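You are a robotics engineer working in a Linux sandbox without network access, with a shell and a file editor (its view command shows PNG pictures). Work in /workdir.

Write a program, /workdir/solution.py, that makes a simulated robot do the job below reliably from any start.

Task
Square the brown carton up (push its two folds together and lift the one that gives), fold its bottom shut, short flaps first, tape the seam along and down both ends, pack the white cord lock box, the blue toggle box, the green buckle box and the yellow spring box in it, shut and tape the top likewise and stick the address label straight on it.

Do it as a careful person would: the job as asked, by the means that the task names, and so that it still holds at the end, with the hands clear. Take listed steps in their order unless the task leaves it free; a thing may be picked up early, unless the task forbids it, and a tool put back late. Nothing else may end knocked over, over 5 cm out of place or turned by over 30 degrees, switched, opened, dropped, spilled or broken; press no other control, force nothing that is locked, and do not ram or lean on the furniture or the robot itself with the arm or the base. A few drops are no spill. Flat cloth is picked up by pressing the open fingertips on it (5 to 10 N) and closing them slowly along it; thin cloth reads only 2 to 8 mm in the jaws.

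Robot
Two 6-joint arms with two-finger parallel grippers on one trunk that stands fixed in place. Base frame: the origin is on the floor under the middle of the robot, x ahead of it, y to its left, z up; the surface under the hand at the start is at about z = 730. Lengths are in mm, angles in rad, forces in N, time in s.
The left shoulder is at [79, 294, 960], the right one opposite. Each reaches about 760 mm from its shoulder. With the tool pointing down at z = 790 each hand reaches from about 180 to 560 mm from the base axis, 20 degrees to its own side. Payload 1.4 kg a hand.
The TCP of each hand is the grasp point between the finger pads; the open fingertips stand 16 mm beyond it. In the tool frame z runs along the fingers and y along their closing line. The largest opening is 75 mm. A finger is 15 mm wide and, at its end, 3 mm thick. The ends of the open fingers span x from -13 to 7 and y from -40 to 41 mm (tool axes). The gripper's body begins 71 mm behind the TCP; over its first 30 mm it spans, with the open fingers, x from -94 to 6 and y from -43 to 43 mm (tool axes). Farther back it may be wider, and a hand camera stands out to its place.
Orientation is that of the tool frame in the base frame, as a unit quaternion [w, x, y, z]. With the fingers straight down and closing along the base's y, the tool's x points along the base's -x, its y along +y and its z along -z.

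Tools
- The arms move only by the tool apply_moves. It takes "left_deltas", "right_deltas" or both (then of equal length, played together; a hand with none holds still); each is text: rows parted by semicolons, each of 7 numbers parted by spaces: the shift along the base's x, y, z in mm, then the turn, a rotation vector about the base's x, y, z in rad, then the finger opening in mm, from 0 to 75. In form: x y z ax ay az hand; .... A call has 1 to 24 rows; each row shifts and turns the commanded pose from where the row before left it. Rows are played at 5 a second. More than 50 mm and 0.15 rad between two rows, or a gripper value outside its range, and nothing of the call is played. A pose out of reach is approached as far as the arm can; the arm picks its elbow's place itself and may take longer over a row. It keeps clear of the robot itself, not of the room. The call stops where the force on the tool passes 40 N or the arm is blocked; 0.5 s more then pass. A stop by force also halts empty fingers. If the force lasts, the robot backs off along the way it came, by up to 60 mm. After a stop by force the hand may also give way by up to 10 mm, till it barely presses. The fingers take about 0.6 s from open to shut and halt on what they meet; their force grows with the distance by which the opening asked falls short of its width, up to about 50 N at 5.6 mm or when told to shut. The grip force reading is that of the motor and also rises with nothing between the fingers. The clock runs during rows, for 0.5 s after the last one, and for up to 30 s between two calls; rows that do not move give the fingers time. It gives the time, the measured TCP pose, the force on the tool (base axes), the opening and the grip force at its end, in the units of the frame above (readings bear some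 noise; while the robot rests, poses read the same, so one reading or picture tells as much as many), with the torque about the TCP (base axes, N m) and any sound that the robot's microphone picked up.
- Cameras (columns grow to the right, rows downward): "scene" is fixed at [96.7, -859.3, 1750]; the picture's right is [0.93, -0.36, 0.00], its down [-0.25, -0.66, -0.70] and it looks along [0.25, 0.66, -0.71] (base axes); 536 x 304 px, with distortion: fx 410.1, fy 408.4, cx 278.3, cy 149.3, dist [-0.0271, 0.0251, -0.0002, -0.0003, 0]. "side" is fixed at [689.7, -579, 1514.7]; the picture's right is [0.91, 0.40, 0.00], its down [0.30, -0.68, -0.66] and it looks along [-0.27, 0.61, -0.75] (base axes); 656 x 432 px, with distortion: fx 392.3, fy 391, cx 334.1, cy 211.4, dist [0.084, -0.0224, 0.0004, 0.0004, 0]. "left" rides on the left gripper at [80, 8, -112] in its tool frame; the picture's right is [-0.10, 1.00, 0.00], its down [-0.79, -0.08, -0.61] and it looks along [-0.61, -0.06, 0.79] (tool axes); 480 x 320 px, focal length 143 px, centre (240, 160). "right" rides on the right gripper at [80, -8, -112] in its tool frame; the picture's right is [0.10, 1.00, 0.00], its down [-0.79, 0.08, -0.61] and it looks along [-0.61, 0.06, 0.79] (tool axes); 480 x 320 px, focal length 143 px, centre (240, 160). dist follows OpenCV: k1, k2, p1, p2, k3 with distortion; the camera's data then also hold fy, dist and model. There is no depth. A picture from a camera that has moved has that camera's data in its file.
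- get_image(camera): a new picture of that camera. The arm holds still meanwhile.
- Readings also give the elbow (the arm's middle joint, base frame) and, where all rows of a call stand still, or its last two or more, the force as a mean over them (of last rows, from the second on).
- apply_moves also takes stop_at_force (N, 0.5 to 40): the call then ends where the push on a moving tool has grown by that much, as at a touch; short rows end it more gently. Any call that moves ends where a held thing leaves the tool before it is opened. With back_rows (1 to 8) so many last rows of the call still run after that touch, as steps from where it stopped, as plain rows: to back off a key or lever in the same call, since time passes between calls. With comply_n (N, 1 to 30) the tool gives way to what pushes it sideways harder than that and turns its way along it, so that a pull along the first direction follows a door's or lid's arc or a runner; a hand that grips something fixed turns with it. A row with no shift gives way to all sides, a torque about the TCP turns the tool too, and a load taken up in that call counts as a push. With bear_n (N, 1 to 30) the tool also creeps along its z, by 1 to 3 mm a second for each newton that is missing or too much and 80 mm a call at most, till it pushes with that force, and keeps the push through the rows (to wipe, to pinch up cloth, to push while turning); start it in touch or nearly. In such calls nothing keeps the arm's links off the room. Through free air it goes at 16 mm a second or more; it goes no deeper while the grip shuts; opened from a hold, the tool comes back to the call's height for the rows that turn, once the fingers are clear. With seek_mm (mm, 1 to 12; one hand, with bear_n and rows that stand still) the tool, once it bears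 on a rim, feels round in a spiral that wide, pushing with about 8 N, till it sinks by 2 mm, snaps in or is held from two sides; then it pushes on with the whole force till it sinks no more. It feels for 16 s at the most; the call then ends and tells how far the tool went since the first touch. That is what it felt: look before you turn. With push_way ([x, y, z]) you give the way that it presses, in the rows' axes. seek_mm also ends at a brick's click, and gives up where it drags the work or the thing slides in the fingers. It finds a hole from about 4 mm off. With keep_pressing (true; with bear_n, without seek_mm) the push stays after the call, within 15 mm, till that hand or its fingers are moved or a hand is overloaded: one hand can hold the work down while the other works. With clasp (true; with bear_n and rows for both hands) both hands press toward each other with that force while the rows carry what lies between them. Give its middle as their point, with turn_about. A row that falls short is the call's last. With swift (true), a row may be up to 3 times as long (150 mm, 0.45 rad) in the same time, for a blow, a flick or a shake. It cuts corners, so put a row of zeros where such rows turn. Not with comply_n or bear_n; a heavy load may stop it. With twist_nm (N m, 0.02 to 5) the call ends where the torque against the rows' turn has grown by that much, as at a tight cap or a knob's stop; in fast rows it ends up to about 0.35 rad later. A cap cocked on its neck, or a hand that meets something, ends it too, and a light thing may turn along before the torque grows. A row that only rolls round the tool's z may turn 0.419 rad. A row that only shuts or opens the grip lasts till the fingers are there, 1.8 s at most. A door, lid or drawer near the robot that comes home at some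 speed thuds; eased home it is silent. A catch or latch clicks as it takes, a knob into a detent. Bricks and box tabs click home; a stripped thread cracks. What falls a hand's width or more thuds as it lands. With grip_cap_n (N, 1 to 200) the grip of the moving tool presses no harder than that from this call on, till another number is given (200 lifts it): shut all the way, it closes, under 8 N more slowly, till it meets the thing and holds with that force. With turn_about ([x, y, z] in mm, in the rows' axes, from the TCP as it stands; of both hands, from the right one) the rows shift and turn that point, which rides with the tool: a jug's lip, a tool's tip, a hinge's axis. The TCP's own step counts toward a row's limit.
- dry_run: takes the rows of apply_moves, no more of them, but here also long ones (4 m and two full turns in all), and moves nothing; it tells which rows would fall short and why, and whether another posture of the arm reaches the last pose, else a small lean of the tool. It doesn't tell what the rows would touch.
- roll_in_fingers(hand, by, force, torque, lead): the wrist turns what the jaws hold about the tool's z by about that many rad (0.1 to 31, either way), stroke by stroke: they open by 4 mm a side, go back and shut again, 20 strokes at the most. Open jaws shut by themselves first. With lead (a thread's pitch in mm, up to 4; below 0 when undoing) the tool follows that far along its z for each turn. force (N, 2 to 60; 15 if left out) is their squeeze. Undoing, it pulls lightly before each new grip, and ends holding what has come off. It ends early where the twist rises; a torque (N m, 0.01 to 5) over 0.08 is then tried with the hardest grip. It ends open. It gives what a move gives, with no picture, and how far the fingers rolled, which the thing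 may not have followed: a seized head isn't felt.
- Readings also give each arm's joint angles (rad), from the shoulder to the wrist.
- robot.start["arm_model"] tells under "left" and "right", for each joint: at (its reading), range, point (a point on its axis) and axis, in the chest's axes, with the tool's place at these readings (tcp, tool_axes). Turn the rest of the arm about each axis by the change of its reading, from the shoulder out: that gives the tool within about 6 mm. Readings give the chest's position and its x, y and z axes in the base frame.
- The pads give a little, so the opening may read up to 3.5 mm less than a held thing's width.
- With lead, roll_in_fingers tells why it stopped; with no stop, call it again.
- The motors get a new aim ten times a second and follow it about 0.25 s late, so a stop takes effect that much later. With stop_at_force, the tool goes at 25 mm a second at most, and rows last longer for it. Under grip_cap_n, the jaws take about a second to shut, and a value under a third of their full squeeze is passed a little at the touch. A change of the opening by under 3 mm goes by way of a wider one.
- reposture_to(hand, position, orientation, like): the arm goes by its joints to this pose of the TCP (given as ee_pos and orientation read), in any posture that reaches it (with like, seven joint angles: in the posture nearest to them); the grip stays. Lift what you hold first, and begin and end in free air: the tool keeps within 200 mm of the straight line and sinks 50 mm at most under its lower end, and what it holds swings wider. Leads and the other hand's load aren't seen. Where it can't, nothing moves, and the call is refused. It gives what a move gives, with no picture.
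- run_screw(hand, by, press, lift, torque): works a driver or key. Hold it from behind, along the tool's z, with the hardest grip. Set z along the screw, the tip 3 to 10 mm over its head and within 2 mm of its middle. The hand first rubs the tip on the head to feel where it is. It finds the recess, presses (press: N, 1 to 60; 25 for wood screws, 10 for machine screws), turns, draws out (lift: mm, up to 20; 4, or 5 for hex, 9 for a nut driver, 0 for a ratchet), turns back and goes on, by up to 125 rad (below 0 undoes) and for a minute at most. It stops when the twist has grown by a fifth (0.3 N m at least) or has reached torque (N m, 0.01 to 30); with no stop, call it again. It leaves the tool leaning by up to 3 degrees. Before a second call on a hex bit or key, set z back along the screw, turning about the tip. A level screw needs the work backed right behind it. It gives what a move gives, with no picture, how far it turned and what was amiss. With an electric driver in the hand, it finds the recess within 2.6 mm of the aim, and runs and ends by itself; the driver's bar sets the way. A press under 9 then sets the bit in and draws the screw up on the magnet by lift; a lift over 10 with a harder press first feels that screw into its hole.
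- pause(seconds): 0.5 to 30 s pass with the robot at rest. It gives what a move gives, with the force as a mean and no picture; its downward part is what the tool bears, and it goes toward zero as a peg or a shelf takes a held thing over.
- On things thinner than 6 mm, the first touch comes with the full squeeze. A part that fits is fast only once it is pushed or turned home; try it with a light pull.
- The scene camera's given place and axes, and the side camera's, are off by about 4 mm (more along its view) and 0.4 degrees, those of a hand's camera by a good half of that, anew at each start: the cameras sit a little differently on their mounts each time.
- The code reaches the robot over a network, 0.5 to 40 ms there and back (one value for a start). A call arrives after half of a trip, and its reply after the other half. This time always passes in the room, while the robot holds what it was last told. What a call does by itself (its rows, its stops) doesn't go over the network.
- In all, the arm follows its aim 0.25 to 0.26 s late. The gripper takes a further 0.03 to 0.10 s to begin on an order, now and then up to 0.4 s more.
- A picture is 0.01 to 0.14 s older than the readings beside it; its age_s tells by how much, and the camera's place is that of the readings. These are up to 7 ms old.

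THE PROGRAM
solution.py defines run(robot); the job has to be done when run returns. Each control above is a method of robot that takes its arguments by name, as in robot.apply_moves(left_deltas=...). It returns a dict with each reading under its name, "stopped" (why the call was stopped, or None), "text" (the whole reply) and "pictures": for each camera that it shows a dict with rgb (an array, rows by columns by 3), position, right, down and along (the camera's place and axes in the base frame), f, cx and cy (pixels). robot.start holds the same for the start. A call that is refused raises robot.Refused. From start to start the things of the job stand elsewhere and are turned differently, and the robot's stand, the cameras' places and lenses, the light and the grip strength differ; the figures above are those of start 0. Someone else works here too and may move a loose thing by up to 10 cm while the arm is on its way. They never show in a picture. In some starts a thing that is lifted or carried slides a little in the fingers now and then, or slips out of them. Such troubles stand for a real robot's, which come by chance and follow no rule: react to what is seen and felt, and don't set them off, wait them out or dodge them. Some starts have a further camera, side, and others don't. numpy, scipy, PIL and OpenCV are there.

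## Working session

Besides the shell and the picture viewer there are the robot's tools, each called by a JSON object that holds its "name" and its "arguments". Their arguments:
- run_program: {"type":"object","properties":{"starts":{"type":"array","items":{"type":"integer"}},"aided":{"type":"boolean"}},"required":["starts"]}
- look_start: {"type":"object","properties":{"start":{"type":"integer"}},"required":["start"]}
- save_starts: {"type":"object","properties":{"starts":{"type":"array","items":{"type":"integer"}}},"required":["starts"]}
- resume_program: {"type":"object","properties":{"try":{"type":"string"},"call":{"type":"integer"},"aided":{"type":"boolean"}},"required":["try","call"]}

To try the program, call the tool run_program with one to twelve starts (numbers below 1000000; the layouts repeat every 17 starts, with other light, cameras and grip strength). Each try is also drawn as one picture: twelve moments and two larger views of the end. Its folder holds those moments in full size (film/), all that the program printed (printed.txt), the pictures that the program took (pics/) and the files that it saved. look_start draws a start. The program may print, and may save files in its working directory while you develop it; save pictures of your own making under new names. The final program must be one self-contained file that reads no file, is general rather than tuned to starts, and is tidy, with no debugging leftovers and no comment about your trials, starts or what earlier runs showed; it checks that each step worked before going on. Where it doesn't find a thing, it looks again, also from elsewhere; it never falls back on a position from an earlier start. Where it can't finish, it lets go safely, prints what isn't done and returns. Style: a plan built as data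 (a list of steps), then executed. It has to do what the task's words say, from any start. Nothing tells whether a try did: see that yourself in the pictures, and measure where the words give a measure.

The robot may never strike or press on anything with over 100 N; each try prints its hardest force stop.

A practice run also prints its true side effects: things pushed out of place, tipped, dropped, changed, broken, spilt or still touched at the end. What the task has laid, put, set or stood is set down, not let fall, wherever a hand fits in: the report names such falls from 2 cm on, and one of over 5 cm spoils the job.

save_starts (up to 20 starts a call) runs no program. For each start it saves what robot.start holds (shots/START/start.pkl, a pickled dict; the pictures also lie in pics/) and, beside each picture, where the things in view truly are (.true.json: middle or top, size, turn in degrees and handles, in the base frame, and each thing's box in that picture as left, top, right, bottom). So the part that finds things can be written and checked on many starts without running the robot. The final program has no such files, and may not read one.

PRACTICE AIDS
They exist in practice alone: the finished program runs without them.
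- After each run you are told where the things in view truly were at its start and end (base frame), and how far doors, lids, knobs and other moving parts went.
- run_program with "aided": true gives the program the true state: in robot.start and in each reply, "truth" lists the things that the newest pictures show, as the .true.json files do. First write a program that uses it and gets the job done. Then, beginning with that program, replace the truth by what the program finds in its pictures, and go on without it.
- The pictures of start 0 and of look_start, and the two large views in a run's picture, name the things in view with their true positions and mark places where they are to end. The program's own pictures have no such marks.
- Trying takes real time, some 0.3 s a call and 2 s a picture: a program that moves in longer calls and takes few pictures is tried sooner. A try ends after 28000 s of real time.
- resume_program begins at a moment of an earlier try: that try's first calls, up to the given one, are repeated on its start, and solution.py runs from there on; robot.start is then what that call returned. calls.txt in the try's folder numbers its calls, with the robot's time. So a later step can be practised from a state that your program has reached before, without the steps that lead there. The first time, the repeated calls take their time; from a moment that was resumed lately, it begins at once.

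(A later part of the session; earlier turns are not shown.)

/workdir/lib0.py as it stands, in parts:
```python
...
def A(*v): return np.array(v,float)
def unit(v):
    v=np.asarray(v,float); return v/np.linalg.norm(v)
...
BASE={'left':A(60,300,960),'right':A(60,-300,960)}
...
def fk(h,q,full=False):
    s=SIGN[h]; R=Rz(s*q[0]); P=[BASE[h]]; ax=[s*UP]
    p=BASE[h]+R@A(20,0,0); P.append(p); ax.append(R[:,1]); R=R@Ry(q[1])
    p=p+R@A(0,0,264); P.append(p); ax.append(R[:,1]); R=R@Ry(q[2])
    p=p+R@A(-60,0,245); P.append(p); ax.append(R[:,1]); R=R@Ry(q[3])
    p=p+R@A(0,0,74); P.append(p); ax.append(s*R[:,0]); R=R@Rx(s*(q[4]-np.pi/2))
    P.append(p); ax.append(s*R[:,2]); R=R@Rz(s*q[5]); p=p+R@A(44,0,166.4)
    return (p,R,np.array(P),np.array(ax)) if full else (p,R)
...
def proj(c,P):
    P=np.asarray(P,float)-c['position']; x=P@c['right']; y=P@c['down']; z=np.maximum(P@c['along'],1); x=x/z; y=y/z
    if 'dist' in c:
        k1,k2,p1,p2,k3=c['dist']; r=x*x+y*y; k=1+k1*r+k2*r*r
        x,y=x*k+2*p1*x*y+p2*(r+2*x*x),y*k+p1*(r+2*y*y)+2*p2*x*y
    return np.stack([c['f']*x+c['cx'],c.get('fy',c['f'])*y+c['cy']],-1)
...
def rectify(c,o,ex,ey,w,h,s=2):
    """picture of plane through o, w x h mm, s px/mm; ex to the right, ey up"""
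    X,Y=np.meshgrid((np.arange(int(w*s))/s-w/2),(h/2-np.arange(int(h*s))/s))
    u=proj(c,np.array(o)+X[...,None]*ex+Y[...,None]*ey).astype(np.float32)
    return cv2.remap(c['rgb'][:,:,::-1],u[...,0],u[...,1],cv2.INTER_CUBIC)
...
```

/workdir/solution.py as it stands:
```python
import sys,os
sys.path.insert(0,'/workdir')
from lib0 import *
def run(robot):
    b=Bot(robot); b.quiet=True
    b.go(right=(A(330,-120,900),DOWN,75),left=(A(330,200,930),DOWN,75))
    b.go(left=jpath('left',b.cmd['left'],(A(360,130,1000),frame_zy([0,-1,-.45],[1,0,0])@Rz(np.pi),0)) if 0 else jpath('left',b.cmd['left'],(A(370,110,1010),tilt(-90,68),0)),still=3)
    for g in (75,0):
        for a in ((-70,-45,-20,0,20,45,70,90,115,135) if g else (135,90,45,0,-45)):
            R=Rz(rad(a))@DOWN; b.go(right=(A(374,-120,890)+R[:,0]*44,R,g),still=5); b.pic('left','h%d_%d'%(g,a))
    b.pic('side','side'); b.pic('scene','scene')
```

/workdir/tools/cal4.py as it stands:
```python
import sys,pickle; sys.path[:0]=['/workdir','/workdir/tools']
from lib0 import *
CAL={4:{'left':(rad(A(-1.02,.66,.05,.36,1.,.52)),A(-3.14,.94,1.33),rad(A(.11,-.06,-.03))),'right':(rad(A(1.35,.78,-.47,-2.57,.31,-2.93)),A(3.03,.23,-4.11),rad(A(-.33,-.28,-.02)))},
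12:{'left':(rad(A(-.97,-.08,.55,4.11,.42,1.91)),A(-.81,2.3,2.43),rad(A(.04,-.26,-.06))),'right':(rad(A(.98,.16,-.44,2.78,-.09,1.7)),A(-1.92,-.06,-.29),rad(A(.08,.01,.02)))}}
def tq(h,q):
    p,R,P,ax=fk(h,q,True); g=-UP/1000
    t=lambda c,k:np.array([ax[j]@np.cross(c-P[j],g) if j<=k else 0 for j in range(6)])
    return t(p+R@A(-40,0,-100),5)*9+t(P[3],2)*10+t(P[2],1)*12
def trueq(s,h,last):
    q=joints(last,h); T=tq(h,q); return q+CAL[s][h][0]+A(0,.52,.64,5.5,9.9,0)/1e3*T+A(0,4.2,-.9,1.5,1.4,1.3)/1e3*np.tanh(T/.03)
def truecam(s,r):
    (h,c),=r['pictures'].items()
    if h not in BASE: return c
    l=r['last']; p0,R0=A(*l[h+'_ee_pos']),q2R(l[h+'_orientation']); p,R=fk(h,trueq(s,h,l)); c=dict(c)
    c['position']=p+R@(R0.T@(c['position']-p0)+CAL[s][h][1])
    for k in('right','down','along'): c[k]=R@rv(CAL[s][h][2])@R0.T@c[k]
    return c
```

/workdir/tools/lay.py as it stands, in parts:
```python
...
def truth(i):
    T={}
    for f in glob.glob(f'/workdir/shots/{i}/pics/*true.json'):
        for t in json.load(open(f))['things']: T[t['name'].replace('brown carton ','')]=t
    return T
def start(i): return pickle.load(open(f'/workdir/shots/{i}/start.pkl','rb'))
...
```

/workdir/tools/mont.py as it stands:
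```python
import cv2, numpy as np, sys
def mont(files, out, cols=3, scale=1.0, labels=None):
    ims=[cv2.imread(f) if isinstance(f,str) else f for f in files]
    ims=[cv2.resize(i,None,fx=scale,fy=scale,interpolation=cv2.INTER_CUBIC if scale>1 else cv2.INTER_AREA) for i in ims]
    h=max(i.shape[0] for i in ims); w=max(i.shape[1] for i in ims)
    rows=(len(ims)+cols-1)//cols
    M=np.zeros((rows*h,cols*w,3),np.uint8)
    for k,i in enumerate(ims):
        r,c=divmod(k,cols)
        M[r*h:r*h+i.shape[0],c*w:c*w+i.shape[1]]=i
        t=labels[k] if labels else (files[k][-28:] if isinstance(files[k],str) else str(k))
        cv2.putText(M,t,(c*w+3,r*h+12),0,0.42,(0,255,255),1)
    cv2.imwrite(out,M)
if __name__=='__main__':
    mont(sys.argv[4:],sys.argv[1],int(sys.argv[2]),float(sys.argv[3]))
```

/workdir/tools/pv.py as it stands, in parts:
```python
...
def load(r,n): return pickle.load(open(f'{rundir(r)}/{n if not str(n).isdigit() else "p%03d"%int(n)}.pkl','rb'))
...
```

```bash
cd /workdir; for r in 029 031 035 038 041; do echo "=== $r"; cat runs/${r}_start4/solution.py; done
```

```text
=== 029
import sys,os
sys.path.insert(0,'/workdir')
from lib0 import *
def run(robot):
    b=Bot(robot); b.quiet=True
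    tip=lambda p,R,g=0:(p-R[:,2]*16,R,g)
    hook=lambda p,R,d:(p-R@A(0,-37.5,16-d),R,75)
    T=lambda h:b.pose(h)[0]+b.pose(h)[1][:,2]*16
    b.state(); o,R,th,*_=b.C; ey=R[:,0]
    lf=o+ey*110; lf[2]=730; rf=lf-ey*370
    lean=lambda a:frame_zy(-UP+ey*np.tan(rad(a)),ey)
    RL=lean(-20); RR=lean(-2)
    b.go(left=tip(lf+ey*14+UP*30,RL),right=tip(rf-ey*14+UP*30,RR),still=1)
    b.go(left=loaded('left',*tip(lf+ey*14-UP*6,RL),-UP*4),right=loaded('right',*tip(rf-ey*14-UP*6,RR),-UP*4),step=8)
    z={h:T(h)[2]-730 for h in BASE}
    b.go(left=loaded('left',*tip(lf+UP*z['left'],RL),-UP*4-ey*5),right=loaded('right',*tip(rf+UP*z['right'],RR),-UP*4+ey*5),step=8)
    def geo(th):
        H=rf+ey*(150-np.interp(th,[28,42,60,80],[0,25,60,100])); return H+ey*223+UP*z['left'],H-ey*150*np.cos(rad(th))+UP*(150*np.sin(rad(th))+z['right'])
    def at(th,F,dz=0):
        l,f=geo(th); RL=lean(-np.clip(th-55,20,60))
        return dict(left=loaded('left',*tip(l-ey*F*.45+UP*(10 if 20<th<85 else 0),RL),-ey*F-UP*(F*np.sin(rad(th))*.45 if 20<th<85 else 3)),right=loaded('right',*tip(f+ey*(F*.45-3)-UP*np.interp(th,[0,10,60,85],[0,5,10,25]),RR),ey*F+UP*F*np.sin(rad(th))*.4))
    for th,F in [(0,8),(10,10),(10,16),(10,22),(18,18),(28,12),(42,8),(60,5),(80,4),(86,3)]:
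        b.go(**at(th,F),step=10)
        print(th,F,T('left'),T('right'),b.last['right_wrist_force'],end=''); b.state()
    l,_=geo(90); H=l-ey*223; H[2]=730+z['right']; arc=lambda th,r=155:H-ey*r*np.cos(rad(th))+UP*r*np.sin(rad(th))
    b.go(right=[tip(arc(t)-UP*35,RR) for t in (70,55,40)]+[tip(arc(35)-UP*35-ey*30,RR),tip(arc(35)+UP*40-ey*30,RR)],step=10); b.state()
    RR=lean(22); th=b.C[2]
    b.go(right=[hook(arc(th)+UP*40-ey*25,RR,20),hook(arc(th)-ey*25,RR,20)],step=10)
    b.go(right=[loaded('right',*hook(arc(t),RR,20),ey*2) for t in (40,55,70,85,100)],left=[at(t,2)['left'] for t in (86,86,90,100,100)],step=8); b.state()
    at=lambda th,Fy,Fz:loaded('right',*hook(arc(th),RR,28),ey*Fy-UP*Fz,at=RR@A(0,37.5,16))
    b.go(right=at(102,1,5),step=5); b.state()
    b.go(left=b.rel('left',ey*150+UP*50),step=15); b.state()
    for th in (115,135,152):
        b.go(right=at(th,0,3),step=8); print(T('right'),b.last['right_wrist_force'],end=''); b.state()
    b.go(right=[at(t,0,0) for t in (135,120,105)],step=8); b.go(right=b.rel('right',UP*50)); b.state()
=== 031
import sys,os
sys.path.insert(0,'/workdir')
from lib0 import *
def run(robot):
    b=resume(robot,29,44); b.quiet=True
    tip=lambda p,R,g=0:(p-R[:,2]*16,R,g)
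    T=lambda h:b.pose(h)[0]+b.pose(h)[1][:,2]*16
    b.state(); o,R,th,*_=b.C; u=R[:,0]; c=o+R@A(-75*np.cos(rad(th)),77,0); f=np.cross(u,UP)
    def at(h,c,a,out,F=0,al=38):
        n=u*SIGN[h]; d=f*np.sin(rad(a))+UP*np.cos(rad(a)); R=frame_zx(n*np.cos(rad(al))+d*np.sin(rad(al)),np.cross(u,d))
        return loaded(h,*tip(c-n*(114+out-F*.45),R),n*F)
    both=lambda L,**k:b.go(**{h:[at(h,*a) for a in L] for h in BASE},**k)
    both([(c+UP*130,170,60),(c+UP*60,130,40),(c,110,30)]); b.state()
    both([(c,110,-3,1),(c,110,-3,5)],step=8); b.state(); print(T('left'),T('right'),b.last['right_wrist_force'])
    both([(c+UP*120,110,-3,5)],step=12); b.state()
    for a in (140,170,194): both([(c+UP*120,a,-3,5)],step=12,turn=.08); b.state(); print(T('left'),T('right'),b.last['right_wrist_force'])
    both([(c+UP*35,194,-3,5)],step=8); b.state()
    both([(c+UP*42,194,30)],step=8); b.state()
=== 035
import sys,os
sys.path.insert(0,'/workdir')
from lib0 import *
def run(robot):
    b=resume(robot,33,84); b.quiet=True
    tip=lambda p,R,g=0:(p-R[:,2]*16,R,g)
    T=lambda h:b.pose(h)[0]+b.pose(h)[1][:,2]*16
    def cen():
        o,R,th,*_=b.C; return o+R@A(-75*np.cos(rad(th)),77,0),R[:,0]
    b.state(); c,u=cen()
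    def at(h,c,u,a,out,F=0,al=38):
        f=np.cross(u,UP); n=u*SIGN[h]; d=f*np.sin(rad(a))+UP*np.cos(rad(a)); R=frame_zx(n*np.cos(rad(al))+d*np.sin(rad(al)),np.cross(u,d))
        return loaded(h,*tip(c-n*(114+out-F*.45),R),n*F)
    both=lambda L,**k:b.go(**{h:[at(h,*a) for a in L] for h in BASE},**k)
    both([(c+UP*100,u,160,40),(c,u,160,30)]); both([(c,u,160,-3,1),(c,u,160,-3,5)],step=8)
    c2=A(375,20,c[2]); Y=A(0,1,0)
    both([(c+UP*35,u,160,-3,5),(c2+UP*35,Y,160,-3,5),(c2,Y,160,-3,5),(c2,Y,160,30),(c2+UP*150,Y,160,30)],step=12); b.state()
    c,u=cen(); f=np.cross(u,UP); N={'right':f,'left':-f}; H={h:c+UP*45.5-N[h]*77 for h in BASE}
    def at(h,a,r=58,al=45):
        n=N[h]; ph=135 if h=='right' else 165; d=f*np.sin(rad(ph))+UP*np.cos(rad(ph))
        R=frame_zx(u*SIGN[h]*np.cos(rad(al))+d*np.sin(rad(al)),np.cross(u,d))
        return tip(H[h]-u*SIGN[h]*5+r*(UP*np.cos(rad(a))+n*np.sin(rad(a))),R)
    both=lambda L,r=58,**k:b.go(**{h:[at(h,a,r) for a in L] for h in BASE},step=10,**k)
    both([-15],105); both([-25]); b.state()
    for L in ([0,15,30],[45,60],[75,90]):
        both(L); print(T('right'),b.last['right_wrist_force'],T('left'),b.last['left_wrist_force'],end=''); b.state()
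    b.go(**{h:loaded(h,*at(h,90),-UP*8) for h in BASE},step=8); b.state()
    b.wait(30); both([75,60,45,30]); b.go(**{h:b.rel(h,UP*40-u*SIGN[h]*60) for h in BASE}); b.state()
    b.go(right=jpath('right',b.cmd['right'],([380,-440,900],DOWN,75)))
    c,u=cen()
    R=frame_zx(-u-UP,u-UP); P=c+UP*45.5+u*50
    b.go(left=jpath('left',b.cmd['left'],tip(P+UP*70,R,75))); b.state('left')
    b.go(left=tip(P+UP*25,R,75),step=8); b.go(left=loaded('left',*tip(P,R,70),-UP*8),step=8); print(b.last['left_wrist_force'],end=''); b.state()
    b.go(left=loaded('left',*tip(P,R,70),-UP*18),step=8); print(b.last['left_wrist_force'],end=''); b.state(); b.state('left')
=== 038
import sys,os
sys.path.insert(0,'/workdir')
from lib0 import *
def run(robot):
    b=resume(robot,35,90); b.quiet=True
    tip=lambda p,R,g=0:(p-R[:,2]*16,R,g)
    T=lambda h:b.pose(h)[0]+b.pose(h)[1][:,2]*16
    def cen():
        o,R,th,*_=b.C; return o+R@A(-75*np.cos(rad(th)),77,0),R[:,0]
    b.state(); c,u=cen(); N={h:u*SIGN[h] for h in BASE}; H={h:c+UP*42-N[h]*112 for h in BASE}
    def at(h,a,r=55):
        n=N[h]; R=frame_zy(-UP+n*np.tan(rad(np.interp(a,[0,90,150],[45,30,10]))),n*SIGN[h])
        return tip(H[h]+R[:,0]*40+r*(UP*np.cos(rad(a))+n*np.sin(rad(a))),R)
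    both=lambda L,**k:b.go(**{h:[at(h,a) for a in L] for h in BASE},step=10,**k)
    L=[45,75,105,130,150,175]
    both(L); b.wait(15); b.state(); both(L[::-1]); b.state()
    b.go(**{h:b.rel(h,UP*40-u*SIGN[h]*60) for h in BASE})
    c,u=cen(); f=np.cross(u,UP); N={'right':f,'left':-f}; H={h:c+UP*45.5-N[h]*77 for h in BASE}
    def at(h,a,r=60,F=0,al=42):
        n=N[h]; ph=np.interp(a,[0,90],[118,150] if h=='right' else [175,165]); d=f*np.sin(rad(ph))+UP*np.cos(rad(ph))
        R=frame_zx(u*SIGN[h]*np.cos(rad(al))+d*np.sin(rad(al)),np.cross(u,d)); m=n*np.cos(rad(a))-UP*np.sin(rad(a))
        return loaded(h,*tip(H[h]-u*SIGN[h]*5+r*(UP*np.cos(rad(a))+n*np.sin(rad(a)))+m*(F*.45-6),R),m*F)
    both=lambda L,r=60,F=0,**k:b.go(**{h:[at(h,a,r,F) for a in L] for h in BASE},step=10,**k)
    both([-15],105); both([-15]); b.state()
    for L in ([0,15],[30],[45,60],[75,90]):
        both(L,F=6.5); print(T('right'),b.last['right_wrist_force'],T('left'),b.last['left_wrist_force'],end=''); b.state()
    both([92],F=10); b.wait(15); b.state(); both([75,60,45,30]); b.go(**{h:b.rel(h,UP*40-u*SIGN[h]*60) for h in BASE}); b.state()
    b.go(right=jpath('right',b.cmd['right'],([380,-440,900],DOWN,75)))
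    c,u=cen()
    R=frame_zx(-u-UP,u-UP); P=c+UP*45.5+u*50
    b.go(left=jpath('left',b.cmd['left'],tip(P+UP*70,R,75))); b.state('left')
    b.go(left=tip(P+UP*25,R,75),step=8); b.go(left=loaded('left',*tip(P,R,70),-UP*8),step=8); print(b.last['left_wrist_force'],end=''); b.state()
    b.go(left=loaded('left',*tip(P,R,70),-UP*18),step=8); print(b.last['left_wrist_force'],end=''); b.state(); b.state('left')
=== 041
import sys,os
sys.path.insert(0,'/workdir')
from lib0 import *
def run(robot):
    b=resume(robot,38,101); b.quiet=True
    tip=lambda p,R,g=0:(p-R[:,2]*16,R,g)
    T=lambda h:b.pose(h)[0]+b.pose(h)[1][:,2]*16
    def cen():
        o,R,th,*_=b.C; return o+R@A(-75*np.cos(rad(th)),77,0),R[:,0]
    def rep(): print(T('right').round(),b.last['right_wrist_force'],T('left').round(),b.last['left_wrist_force'],end=''); b.state()
    b.state()
    c,u=cen(); f=np.cross(u,UP); N={'right':f,'left':-f}; H={h:c+UP*45.5-N[h]*77 for h in BASE}
    def at(h,a,r=64,F=0,X=0,al=42,ph=None):
        n=N[h]; ph=ph or np.interp(a,[0,90],[118,150] if h=='right' else [178,165]); d=f*np.sin(rad(ph))+UP*np.cos(rad(ph))
        R=frame_zx(u*SIGN[h]*np.cos(rad(al))+d*np.sin(rad(al)),np.cross(u,d)); m=n*np.cos(rad(a))-UP*np.sin(rad(a)); W=m*F+n*X
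        return loaded(h,*tip(H[h]-u*SIGN[h]*5+r*(UP*np.cos(rad(a))+n*np.sin(rad(a)))+W*.45-m*6,R),W)
    b.go(right=at('right',0,60,1),left=at('left',0,20,1,al=48),step=10); rep()
    for L in ([0,15],[30,45],[60,75,90]):
        b.go(left=[at('left',0,20,6*np.cos(rad(a)),al=48) for a in L],right=[at('right',a,54,7) for a in L],step=10); rep()
    b.wait(12)
    b.go(left=[at('left',0,20,-4,al=48),at('left',-15),at('left',0,66,1)],right=[at('right',a,60,ph=150) for a in (60,30,0)]+[at('right',0,-12,-3,ph=150),at('right',0,-12,1,ph=150)],step=10); rep()
    for L in ([0,15],[30,45],[60,75,90]):
        b.go(right=[at('right',0,-12,6*np.cos(rad(a)),ph=150) for a in L],left=[at('left',a,62,7) for a in L],step=10); rep()
    b.wait(12); b.go(left=[at('left',a) for a in (60,30)]); b.go(**{h:b.rel(h,UP*40-u*SIGN[h]*60-N[h]*15) for h in BASE}); b.state()
    b.go(right=jpath('right',b.cmd['right'],([380,-440,900],DOWN,75)))
    c,u=cen()
    R=frame_zx(-u-UP,u-UP); P=c+UP*45.5+u*50
    b.go(left=jpath('left',b.cmd['left'],tip(P+UP*70,R,75))); b.state('left')
    b.go(left=tip(P+UP*25,R,75),step=8); b.go(left=loaded('left',*tip(P,R,70),-UP*8),step=8); print(b.last['left_wrist_force'],end=''); b.state()
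    b.go(left=loaded('left',*tip(P,R,70),-UP*18),step=8); print(b.last['left_wrist_force'],end=''); b.state(); b.state('left')
```

View /workdir/start0/pics/000_side.png

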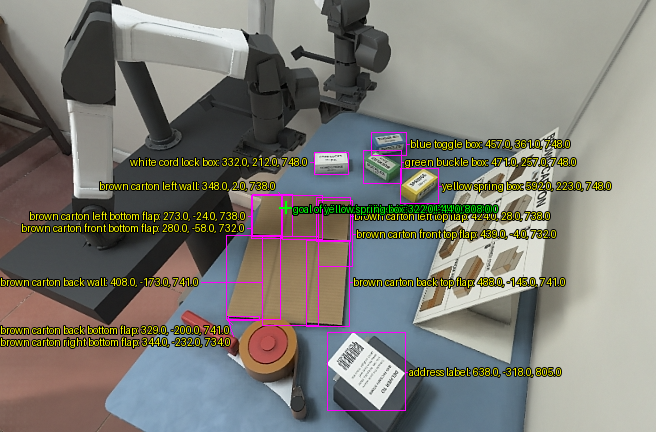

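```bash
cd /workdir; for r in 042 043 044 045 046 047 049 051; do echo "=== $r"; cat runs/${r}_start4/solution.py; done
```

```text
=== 042
import sys,os
sys.path.insert(0,'/workdir')
from lib0 import *
def run(robot):
    b=resume(robot,41,133); b.quiet=True
    b.state(); o,R,th,*_=b.C; c=o+R@A(-75*np.cos(rad(th)),77,0); u=R[:,0]
    def pick(sg):
        b.pic('right'); g=b.T['red tape gun']; print(g['centre'],g['yaw'])
        ex=hd(g['yaw']); H=A(*g['handles'][0])+ex*40
        R=frame_zx(-UP,ex*sg)
        b.go(right=jpath('right',b.cmd['right'],(H+UP*70,R,60))+[(H-UP*6,R,60)],still=2)
        b.go(right=b.rel('right',g=0),still=4)
        b.go(right=b.rel('right',UP*100),step=15,still=1)
    pick(-1)
    R=rv([0,0,rad(70)])@DOWN
    b.go(right=[([380,-490,860],R,0),([380,-490,757],R,0)],step=15,still=2)
    b.go(right=b.rel('right',g=60),still=3); b.go(right=b.rel('right',UP*100))
    pick(1)
    E=c-u*113.5+UP*47.5
    b.go(right=jpath('right',b.cmd['right'],gun_rev(E-u*90,u,-10,roller=A(194,34,0))),still=2)
    g=Gun(b)
    def mv(d,z,beta,F=(0,0,0),up=True):
        b.go(right=g.at(E+u*d+UP*z,u,beta,F),step=8,turn=.06,still=1); g.see('side',up)
        print('#%d'%b.n,'roller',(g.roller-E).round(),'gx',g.G[:,0],'F',b.last['right_wrist_force'],[k for k in b.T if 'tape' in k and 'gun' not in k],end=''); b.state('left')
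    g.see(); mv(-50,-50,0); mv(-30,-50,0); mv(-12.5,-50,0,u*6,False); mv(-12.5,-50,0,u*6)
    mv(-12.5,-20,0,u*5); mv(-9,9,-10,(u-UP)*4); mv(15,12.5,-20,-UP*6); mv(60,12.5,-20,-UP*8)
=== 043
import sys,os
sys.path.insert(0,'/workdir')
from lib0 import *
def run(robot):
    b=resume(robot,41,133); b.quiet=True
    b.state(); o,R,th,*_=b.C; c=o+R@A(-75*np.cos(rad(th)),77,0); u=R[:,0]
    def pick(sg):
        b.wait(.5); b.pic('right'); g=b.T['red tape gun']; print(g['centre'],g['yaw'])
        ex=hd(g['yaw']); H=A(*g['handles'][0])+ex*40
        R=frame_zx(-UP,ex*sg)
        b.go(right=jpath('right',b.cmd['right'],(H+UP*70,R,60))+[(H-UP*6,R,60)],still=2)
        b.go(right=b.rel('right',g=0),still=4)
        b.go(right=b.rel('right',UP*100),step=15,still=1)
    pick(-1)
    R=rv([0,0,rad(70)])@DOWN
    b.go(right=[([380,-490,860],R,0),([380,-490,757],R,0)],step=15,still=2)
    b.go(right=b.rel('right',g=60),still=3); b.go(right=b.rel('right',UP*100))
    pick(1)
    E=c-u*113.5+UP*47.5
    b.go(right=jpath('right',b.cmd['right'],gun_rev(E-u*90,u,-10,roller=A(194,34,0))),still=2)
    g=Gun(b)
    def mv(d,z,beta,F=(0,0,0),up=True):
        b.go(right=g.at(E+u*d+UP*z,u,beta,F),step=8,turn=.06,still=1); g.see('side',up)
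        print('#%d'%b.n,'roller',(g.roller-E).round(),'gx',g.G[:,0],'F',b.last['right_wrist_force'],[k for k in b.T if 'tape' in k and 'gun' not in k],end=''); b.state('left')
    g.see(); mv(-50,-50,0); mv(-30,-50,0); mv(-12.5,-50,0,u*6,False); mv(-12.5,-50,0,u*6)
    mv(-12.5,-20,0,u*5); mv(-9,9,-10,(u-UP)*4); mv(15,12.5,-20,-UP*6); mv(60,12.5,-20,-UP*8)
=== 044
import sys,os
sys.path.insert(0,'/workdir')
from lib0 import *
def run(robot):
    b=resume(robot,41,133); b.quiet=True
    b.state(); o,R,th,*_=b.C; c=o+R@A(-75*np.cos(rad(th)),77,0); u=R[:,0]
    def pick(sg):
        b.go(right=b.rel('right',(15,0,0)))
        for i in range(5):
            b.pic('right')
            if 'red tape gun' in b.T: break
            b.go(right=b.rel('right',(15,-10,0)))
        g=b.T['red tape gun']; print(g['centre'],g['yaw'])
        ex=hd(g['yaw']); H=A(*g['handles'][0])+ex*40
        R=frame_zx(-UP,ex*sg)
        b.go(right=jpath('right',b.cmd['right'],(H+UP*70,R,60))+[(H-UP*6,R,60)],still=2)
        b.go(right=b.rel('right',g=0),still=4)
        b.go(right=b.rel('right',UP*100),step=15,still=1)
    pick(-1)
    R=rv([0,0,rad(70)])@DOWN
    b.go(right=[([380,-490,860],R,0),([380,-490,757],R,0)],step=15,still=2)
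    b.go(right=b.rel('right',g=60),still=3); b.go(right=b.rel('right',UP*100))
    pick(1)
    E=c-u*113.5+UP*47.5
    b.go(right=jpath('right',b.cmd['right'],gun_rev(E-u*90,u,-10,roller=A(194,34,0))),still=2)
    g=Gun(b)
    def mv(d,z,beta,F=(0,0,0),up=True):
        b.go(right=g.at(E+u*d+UP*z,u,beta,F),step=8,turn=.06,still=1); g.see('side',up)
        print('#%d'%b.n,'roller',(g.roller-E).round(),'gx',g.G[:,0],'F',b.last['right_wrist_force'],[k for k in b.T if 'tape' in k and 'gun' not in k],end=''); b.state('left')
    g.see(); mv(-50,-50,0); mv(-30,-50,0); mv(-12.5,-50,0,u*6,False); mv(-12.5,-50,0,u*6)
    mv(-12.5,-20,0,u*5); mv(-9,9,-10,(u-UP)*4); mv(15,12.5,-20,-UP*6); mv(60,12.5,-20,-UP*8)
=== 045
import sys,os
sys.path.insert(0,'/workdir')
from lib0 import *
def run(robot):
    b=resume(robot,44,165); b.quiet=True
    b.state()
    def EE():
        o,R,th,*_=b.C; c=o+R@A(-75*np.cos(rad(th)),77,0); u=unit(R[:,0]*A(1,1,0)); return c-u*113.5+UP*47.5,u
    g=Gun(b); g.XR=np.diag([1.,-1,-1]); g.see()
    def mv(d,z,beta,F=(0,0)):
        E,u=EE()
        b.go(right=g.at(E+u*d+UP*z,u,beta,u*F[0]+UP*F[1]),step=8,turn=.06,still=1); g.see('side',False); r=g.roller-E
        print('roller',A(r@np.cross(u,UP),r@u,r[2]).round(),'beta %.0f'%deg(np.arcsin(g.G[:,0]@u)),'F',b.last['right_wrist_force'],end=''); b.state('left')
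    mv(-12.5,-10,0,(4,1)); mv(-10,15,0,(2,1)); mv(20,16,0,(2,0)); mv(25,12.5,0,(2,-6)); mv(75,12.5,0,(2,-6))
    b.go(left=b.rel('left',UP*110),step=8); b.state()
    b.go(left=([560,200,960],tilt(-130,50),75))
    mv(140,12.5,0,(2,-7)); mv(215,12.5,0,(2,-7)); mv(245,12,-20,(1,0)); mv(241,-20,-30,(0,-1)); mv(240,-50,-30,(-.5,-1)); mv(240,-50,-10,(-.5,-1)); mv(250,-50,15,(0,-1)); mv(280,0,15)
=== 046
import sys,os
sys.path.insert(0,'/workdir')
from lib0 import *
def run(robot):
    b=resume(robot,45,179); b.quiet=True
    b.state()
    o,R,th,*_=b.C; c=o+R@A(-75*np.cos(rad(th)),77,0); u=unit(R[:,0]*A(1,1,0)); E=c-u*113.5+UP*47.5
    g=Gun(b); g.see()
    def mv(d,z,beta,F=(0,0)):
        b.go(right=g.at(E+u*d+UP*z,u,beta,u*F[0]+UP*F[1]),step=8,turn=.06,still=2); g.see('side',False); r=g.roller-E
        print(b.n,'roller',A(r@np.cross(u,UP),r@u,r[2]).round(),'F',b.last['right_wrist_force'])
    mv(65,12.5,0,(1,-3)); mv(65,12.5,0,(1,-1.2));  mv(80,12.5,0,(1,-1.2)); mv(80,12.5,0,(.7,-.2)); mv(95,12.5,0,(.7,-.2)); mv(95,12.5,0,(0,-5))
    p,R=b.pose('left'); b.go(left=[(p,R,70),(p+UP*50+u*40,R,70),(p+UP*50+u*140,R,70)],step=8); b.state()
    d=95
    for hop in (0,15,25,35):
        print('hop',hop); mv(d,28,0); d+=hop; mv(d,28,0,(.7*(hop>0),0)); b.wait(3 if hop==0 else .5); mv(d,12.5,0,(0,-5))
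    b.state()
=== 047
import sys,os
sys.path.insert(0,'/workdir')
from lib0 import *
def run(robot):
    b=resume(robot,46,225); b.quiet=True
    for i in range(3): b.go(right=b.rel('right',UP*45),step=10); print('up',i)
    ex=hd(73); H=A(383,-431,757)-ex*53-hd(163)*17; R=frame_zx(-UP,ex)
    b.go(right=b.rel('right',(30,-300,0)))
    b.go(right=jpath('right',b.cmd['right'],(H+UP*100,R,0))); b.go(right=(H,R,0),step=10,still=2)
    b.go(right=b.rel('right',g=60),still=3); b.go(right=b.rel('right',UP*130))
    def lab(c='side'):
        b.pic(c); l=b.T.get('address label',{}); print(b.n,b.pose('right')[0],b.last['right_wrist_force'],b.last['right_finger_gap'],[l.get(k) for k in('centre','yaw','tilt','foot_top_z')])
    R=tilt(0,68)@Rz(np.pi/2); P=A(586+18,-357,805)-R[:,2]*16
    b.go(right=jpath('right',b.cmd['right'],(P+A(-60,0,60),R,40))+[(P+A(-45,0,0),R,40)],still=2); lab(); lab('right')
    b.go(right=(P,R,40),step=8,still=2); e=P-b.pose('right')[0]; b.go(right=(P+e,R,40),still=2); lab(); lab('right')
    b.go(right=b.rel('right',g=0),still=4); lab()
    b.go(right=b.rel('right',(-10,0,20)),step=5); lab()
    b.go(right=b.rel('right',(-20,0,40)),step=5); lab()
    b.go(right=b.rel('right',(-60,0,100)),step=15); lab(); lab('right')
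=== 049
import sys,os
sys.path.insert(0,'/workdir')
from lib0 import *
def run(robot):
    b=resume(robot,48,261); b.quiet=True
    tip=lambda p,R,g=0:(p-R[:,2]*16,R,g)
    T=lambda h:b.pose(h)[0]+b.pose(h)[1][:,2]*16
    b.state(); o,R,th,*_=b.C; u=unit(R[:,0]*A(1,1,0)); G=A(347,27,899)
    def lab(c='side'):
        b.pic(c); l=b.T.get('address label',{}); print(b.n,T('right').round(),b.last['right_wrist_force'],b.last['left_wrist_force'],[l.get(k) for k in('centre','yaw','tilt','foot_top_z')])
    R=tilt(-83,35)
    b.go(left=jpath('left',b.cmd['left'],tip(G+u*38+UP*50,R)))
    def press(d): b.go(left=[tip(G+u*d+UP*20,R),loaded('left',*tip(G+u*d,R),-UP*7)],step=8,still=3); lab()
    def lift(d): b.go(left=[tip(G+u*d,R),tip(G+u*d+UP*25,R)],step=8)
    press(38); lift(38); press(5)
    b.go(right=b.rel('right',UP*8,g=12),still=3); lab()
    for i in range(3): b.go(right=b.rel('right',-u*15+UP*2),step=4,still=2); lab()
    b.go(right=b.rel('right',-u*60+UP*20),step=8)
    lift(5); lab(); press(-38); lift(-38)
    b.go(left=b.rel('left',UP*30+u*150)); lab(); b.state()
=== 051
import sys,os
sys.path.insert(0,'/workdir')
from lib0 import *
def run(robot):
    b=Bot(robot); b.quiet=True
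    b.go(right=(A(330,-120,900),DOWN,75),left=(A(330,200,930),DOWN,75))
    b.go(left=jpath('left',b.cmd['left'],(A(360,130,1000),frame_zy([0,-1,-.45],[1,0,0])@Rz(np.pi),0)) if 0 else jpath('left',b.cmd['left'],(A(370,110,1010),tilt(-90,68),0)),still=3)
    for g in (75,0):
        for a in ((-70,-45,-20,0,20,45,70,90,115,135) if g else (135,90,45,0,-45)):
            R=Rz(rad(a))@DOWN; b.go(right=(A(374,-120,890)+R[:,0]*44,R,g),still=5); b.pic('left','h%d_%d'%(g,a))
    b.pic('side','side'); b.pic('scene','scene')
```

```bash
cd /workdir; ls runs/051_start4; python3 - <<'E'
import sys; sys.path[:0]=['/workdir','/workdir/tools']
from pv import *
import glob
fs=sorted(glob.glob('runs/051_start4/h*.pkl'))
ims=[];N=[]
for f in fs:
    r=pickle.load(open(f,'rb')); (k,c),=r['pictures'].items()
    ims.append(c['rgb'][::-1,::-1,::-1][40:300,110:370]); N.append(f.split('/')[-1])
mont(ims,'v/m.png',5,1.0,N)
E
```

```text
calls.txt
film
film.png
h0_-45.pkl
h0_0.pkl
h0_135.pkl
h0_45.pkl
h0_90.pkl
h75_-20.pkl
h75_-45.pkl
h75_-70.pkl
h75_0.pkl
h75_115.pkl
h75_135.pkl
h75_20.pkl
h75_45.pkl
h75_70.pkl
h75_90.pkl
pics
printed.txt
scene.pkl
side.pkl
solution.py
```

View /workdir/v/m.png

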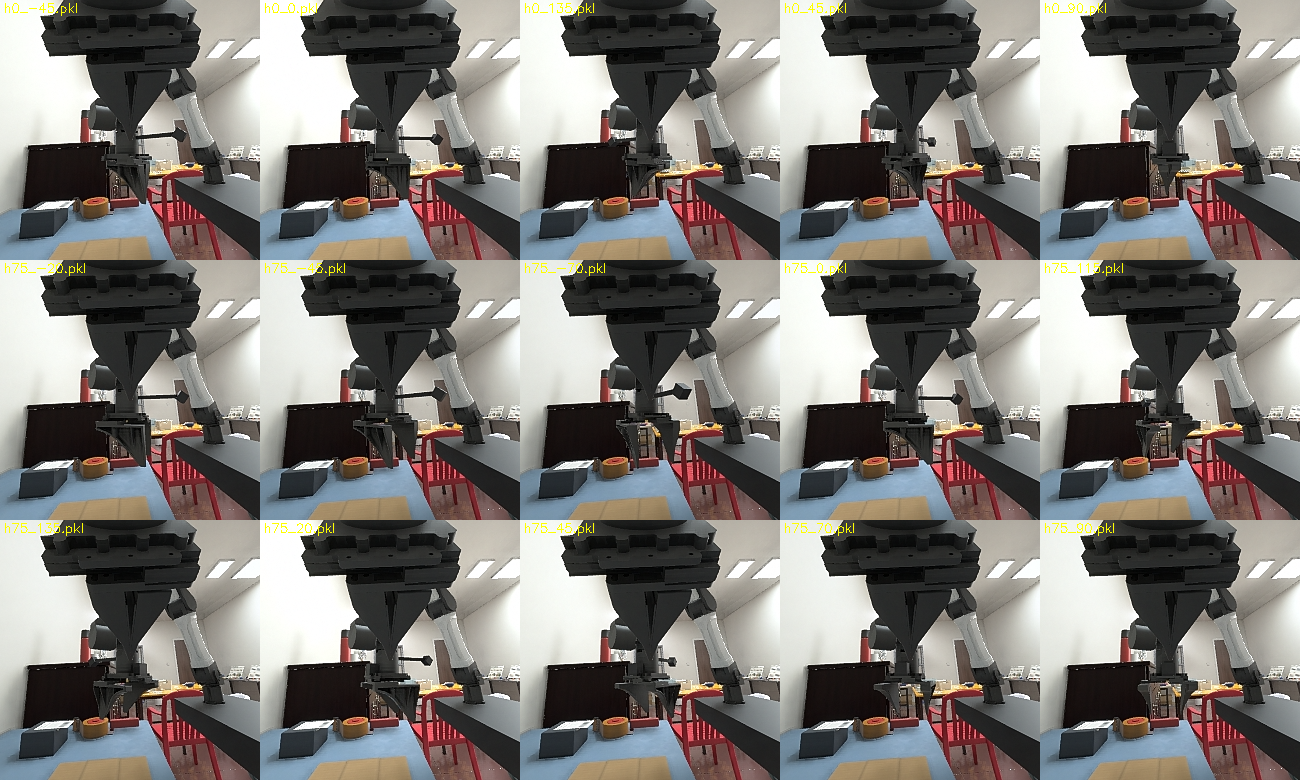

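```bash
cd /workdir; python3 - <<'E'
import sys; sys.path[:0]=['/workdir','/workdir/tools']
from pv import *
from cal4 import *
ims=[];N=[]
for n,ax,off in(('h0_0',0,A(0,0,0)),('h75_90',1,A(-44,0,0)),('h0_90',1,A(-44,0,0))):
    r=load(51,n); c=truecam(4,r); p,R=fk('right',trueq(4,'right',r['last']))
    c=dict(c); c['rgb']=np.clip(255*(c['rgb']/255.)**.55,0,255).astype('u1')
    o=p+R@(off+A(0,0,-100)); W,H,s=280,300,1.7
    im=rectify(c,o,R[:,ax],-R[:,2],W,H,s)
    for x in range(-140,141,20):
        for z in range(-240,41,20):
            cv2.circle(im,(int((x+W/2)*s),int((H/2+z+100)*s)),2 if x%100==0 or z%100==0 else 1,(0,255,0),-1)
    ims.append(im);N.append(n)
    print(R.T@(c['position']-p))
mont(ims,'v/m.png',3,1.0,N)
E
```

```text
[-70.69 358.44 -84.08]
[-403.58  -19.82  -84.67]
[-401.62  -28.71  -85.27]
```

View /workdir/v/m.png

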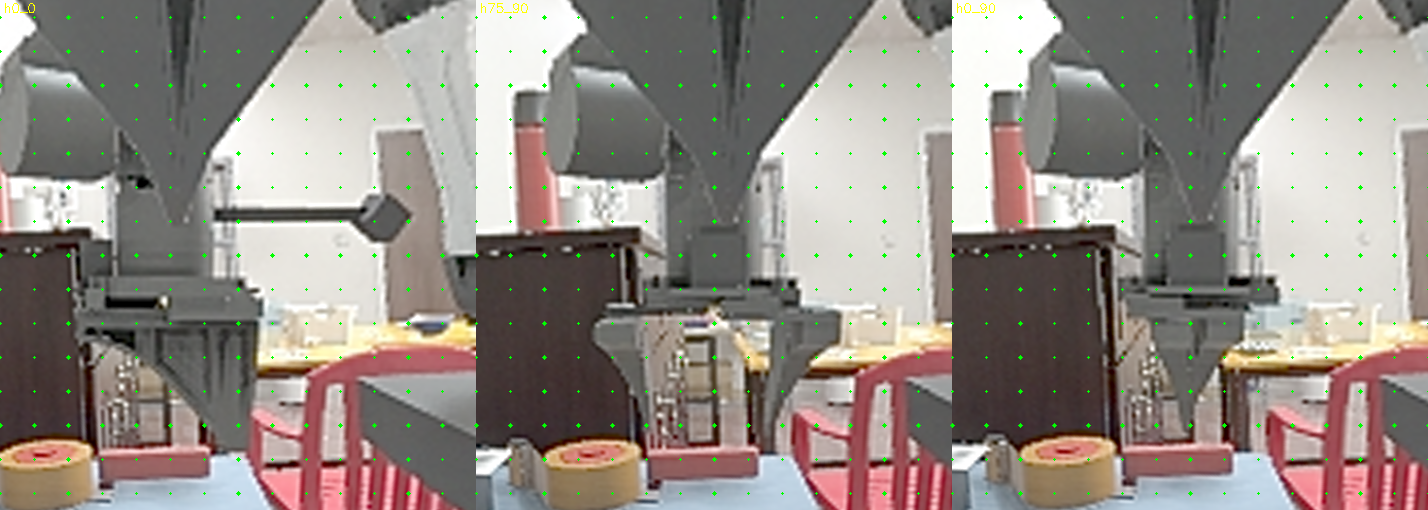

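```bash
cd /workdir
python3 - <<'E'
import sys; sys.path[:0]=['/workdir','/workdir/tools']
from pv import *
from cal4 import *
from lay import truth,start
T=truth(4)
for k,v in T.items():
    if 'flap' not in k and 'wall' not in k: print(k,{a:b for a,b in v.items() if a not in('name','box')})
def box(im,c,lo,hi,s,col=(0,255,0),R=np.eye(3),o=np.zeros(3)):
    C=np.array([[ (lo,hi)[(i>>k)&1][k] for k in range(3)] for i in range(8)],float)@R.T+o
    for i in range(8):
        for k in range(3):
            j=i|1<<k
            if j!=i:
                P=np.linspace(C[i],C[j],30); ok=(P-c['position'])@c['along']>30
                if ok.sum()>1: cv2.polylines(im,[((proj(c,P[ok])+.5)*s).astype(np.int32)],False,col,1)
ims=[]
for r,s in((load(51,'side'),1.1),(load(51,'scene'),1.35),(load(51,'h0_0'),1.5),({'pictures':{'x':start(4)['pictures']['side']}},1.1)):
    c=truecam(4,r); im=cv2.resize(np.clip(255*(c['rgb'][:,:,::-1]/255.)**.7,0,255).astype('u1'),None,fx=s,fy=s,interpolation=cv2.INTER_CUBIC)
    box(im,c,(-130,-400,853),(130,400,893),s); box(im,c,(-25,-25,893),(25,25,1400),s)
    ims.append(im)
mont(ims,'v/m.png',2)
E
```

```text
white cord lock box {'centre': [525.0, 378.0, 748.0], 'size': [95.0, 50.0, 36.0], 'yaw': 149.0, 'tilt': 0, 'foot_top_z': [730.0, 766.0]}
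inside {'top': [408.0, 23.0, 808.0], 'size': [208.0, 138.0], 'yaw': -90.0}
blue toggle box {'centre': [325.0, 371.0, 748.0], 'size': [95.0, 50.0, 36.0], 'yaw': -108.0, 'tilt': 0, 'foot_top_z': [730.0, 766.0]}
green buckle box {'centre': [616.0, 167.0, 748.0], 'size': [95.0, 50.0, 36.0], 'yaw': -173.0, 'tilt': 0, 'foot_top_z': [730.0, 766.0]}
yellow spring box {'centre': [493.0, 209.0, 748.0], 'size': [95.0, 50.0, 36.0], 'yaw': 143.0, 'tilt': 0, 'foot_top_z': [730.0, 766.0]}
address label {'centre': [643.0, -357.0, 805.0], 'size': [76.0, 114.0, 0.0], 'yaw': -90.0, 'tilt': 0, 'foot_top_z': [804.0, 806.0]}
```

View /workdir/v/m.png

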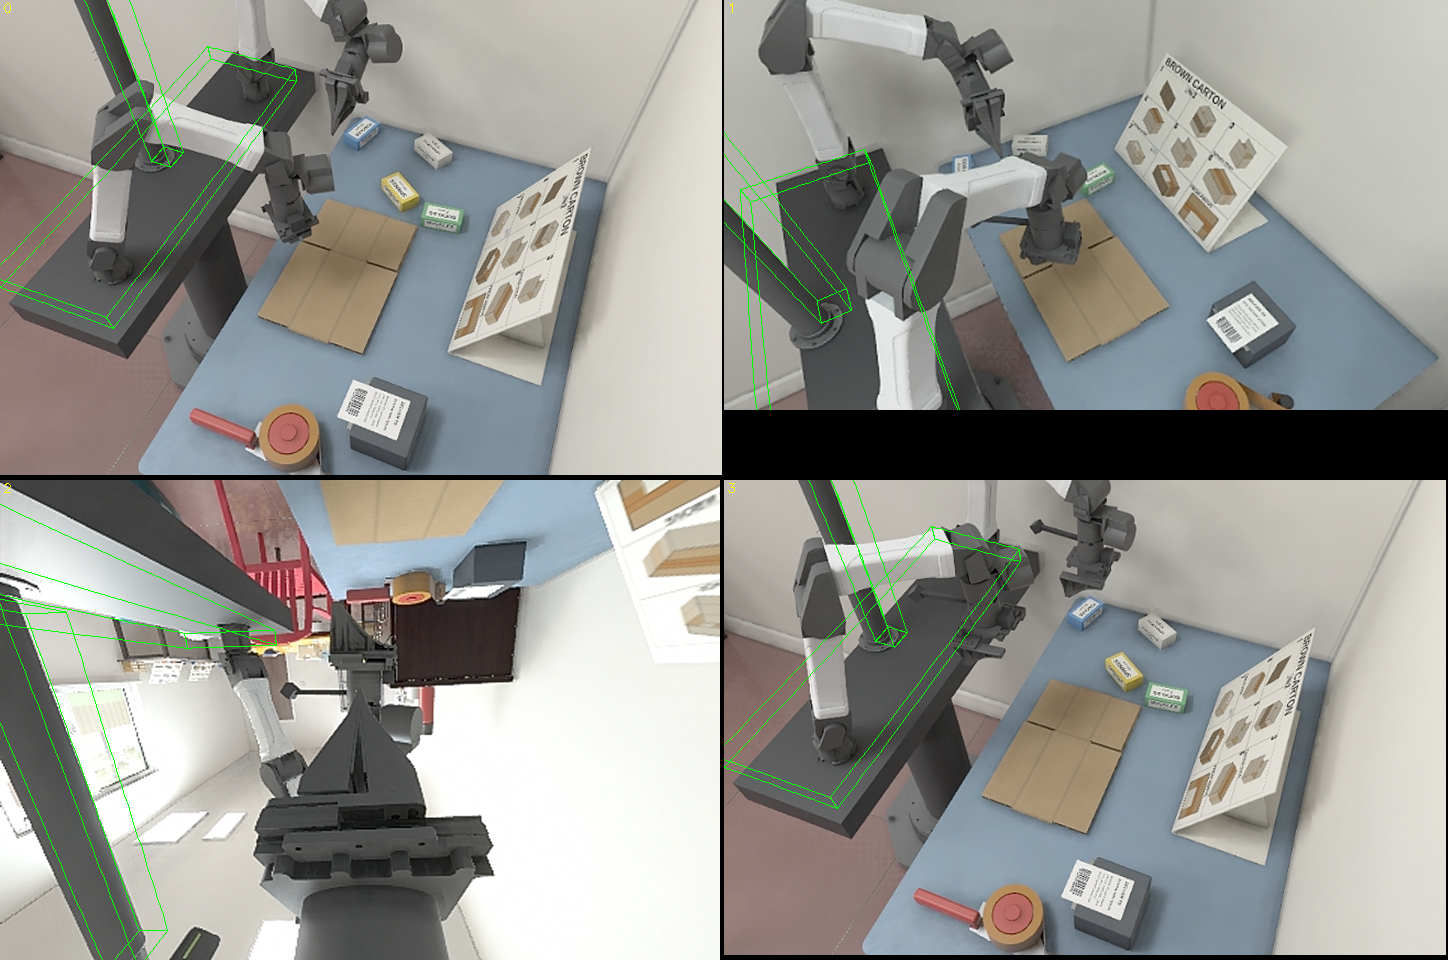

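```bash
cd /workdir; cat > tools/ray.py <<'E'
import sys; sys.path[:0]=['/workdir','/workdir/tools']
from lib0 import *
def ray(c,u):
    K=np.array([[c['f'],0,c['cx']],[0,c.get('fy',c['f']),c['cy']],[0,0,1.]])
    x,y=cv2.undistortPoints(np.array([[u]],float),K,np.array(c.get('dist',[0.]*5),float)).ravel()
    return unit(x*A(*c['right'])+y*A(*c['down'])+A(*c['along']))
def onp(c,u,z,k=2):
    d=ray(c,u); p=A(*c['position']); return p+d*(z-p[k])/d[k]
def tri(*a):
    M=np.zeros((3,3));b=np.zeros(3)
    for c,u in a:
        d=ray(c,u);P=np.eye(3)-np.outer(d,d);M+=P;b+=P@A(*c['position'])
    return np.linalg.solve(M,b)
E
python3 - <<'E'
import sys; sys.path[:0]=['/workdir','/workdir/tools']
from pv import *
from cal4 import *
from ray import *
si=load(51,'side')['pictures']['side']; sc=load(51,'scene')['pictures']['scene']; l=truecam(4,load(51,'h0_0'))
a=lambda x,y:A(x,y)/1.1-.5; b=lambda x,y:A(x-724,y)/1.35-.5; c=lambda x,y:A(x,y-480)/1.5-.5
print('plat',[onp(si,a(*u),893).round() for u in((131,340),(10,303),(314,72))],onp(si,a(126,358),150,0))
print('pole base',tri((si,a(156,158)),(sc,b(817,327))),onp(l,c(5,600),0,1),onp(l,c(100,950),0,1),onp(l,c(140,940),0,1))
print('table',[onp(si,a(*u),730).round() for u in((606,182),(350,110),(140,470))],[onp(sc,b(*u),730).round() for u in((1436,356),(1140,97),(940,160))])
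print('stand',tri((si,a(590,150)),(sc,b(1166,54))),tri((si,a(560,300)),(sc,b(1286,140))),tri((si,a(449,352)),(sc,b(1210,250))),onp(si,a(543,380),730),onp(si,a(577,232),730),onp(sc,b(1115,148),730))
print('sideboard',[onp(l,c(*u),-640,1).round() for u in((515,682),(393,683),(520,590))])
E
```

```text
plat [array([ 198., -422.,  893.]), array([ -53., -435.,  893.]), array([180., 407., 893.])] [ 150.   -423.3   788.33]
pole base [-43.61   2.58 862.77] [ -5.85   0.   885.87] [ -65.51    0.   1401.94] [   6.34    0.   1381.37]
table [array([966., 456., 730.]), array([248., 480., 730.]), array([ 273., -582.,  730.])] [array([ 970., -587.,  730.]), array([940., 437., 730.]), array([289., 468., 730.])]
stand [881.45 258.08 992.4 ] [ 889.21 -143.61 1005.08] [ 733.   -166.16  752.42] [ 924.17 -142.9   730.  ] [925.47 264.89 730.  ] [740.6 264.9 730. ]
sideboard [array([ 998., -640., 1039.]), array([ 500., -640., 1027.]), array([ 972., -640.,  700.])]
```

```bash
cd /workdir; cat >> tools/ray.py <<'E'
def wire(im,c,lo,hi,s,col=(0,255,0),R=np.eye(3),o=np.zeros(3)):
    C=np.array([[ (lo,hi)[(i>>k)&1][k] for k in range(3)] for i in range(8)],float)@R.T+o
    for i in range(8):
        for k in range(3):
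            j=i|1<<k
            if j!=i:
                P=np.linspace(C[i],C[j],30); ok=(P-c['position'])@c['along']>30
                if ok.sum()>1: cv2.polylines(im,[((proj(c,P[ok])+.5)*s).astype(np.int32)],False,col,1)
def big(c,s,g=.7): return cv2.resize(np.clip(255*(c['rgb'][:,:,::-1]/255.)**g,0,255).astype('u1'),None,fx=s,fy=s,interpolation=cv2.INTER_CUBIC)
E
python3 - <<'E'
import sys; sys.path[:0]=['/workdir','/workdir/tools']
from pv import *
from cal4 import *
from ray import *
C=[]
for f in sorted(glob.glob('runs/050_start4/p*.pkl')):
    r=pickle.load(open(f,'rb')); k,=r['pictures']
    if k in BASE:
        c=truecam(4,r); C.append((c['along'][0],f[-7:-4],k,c))
C.sort(key=lambda t:t[0]); ims=[]
for k in BASE:
    _,n,_,c=[t for t in C if t[2]==k][0]; print(n,c['position'],c['along']); ims.append(c)
ims.append(truecam(4,load(51,'h0_0')))
out=[]
for c in ims:
    im=big(c,1,.5); wire(im,c,(-80,-420,833),(170,420,893),1); wire(im,c,(-60,-1,893),(0,1,1500),1,(0,0,255)); out.append(im)
mont(out,'v/m.png',3)
E
```

```text
063 [ 363.01  149.65 1071.48] [-0.16 -0.69 -0.7 ]
102 [ 385.41 -186.83 1031.44] [-0.24  0.78 -0.57]
```

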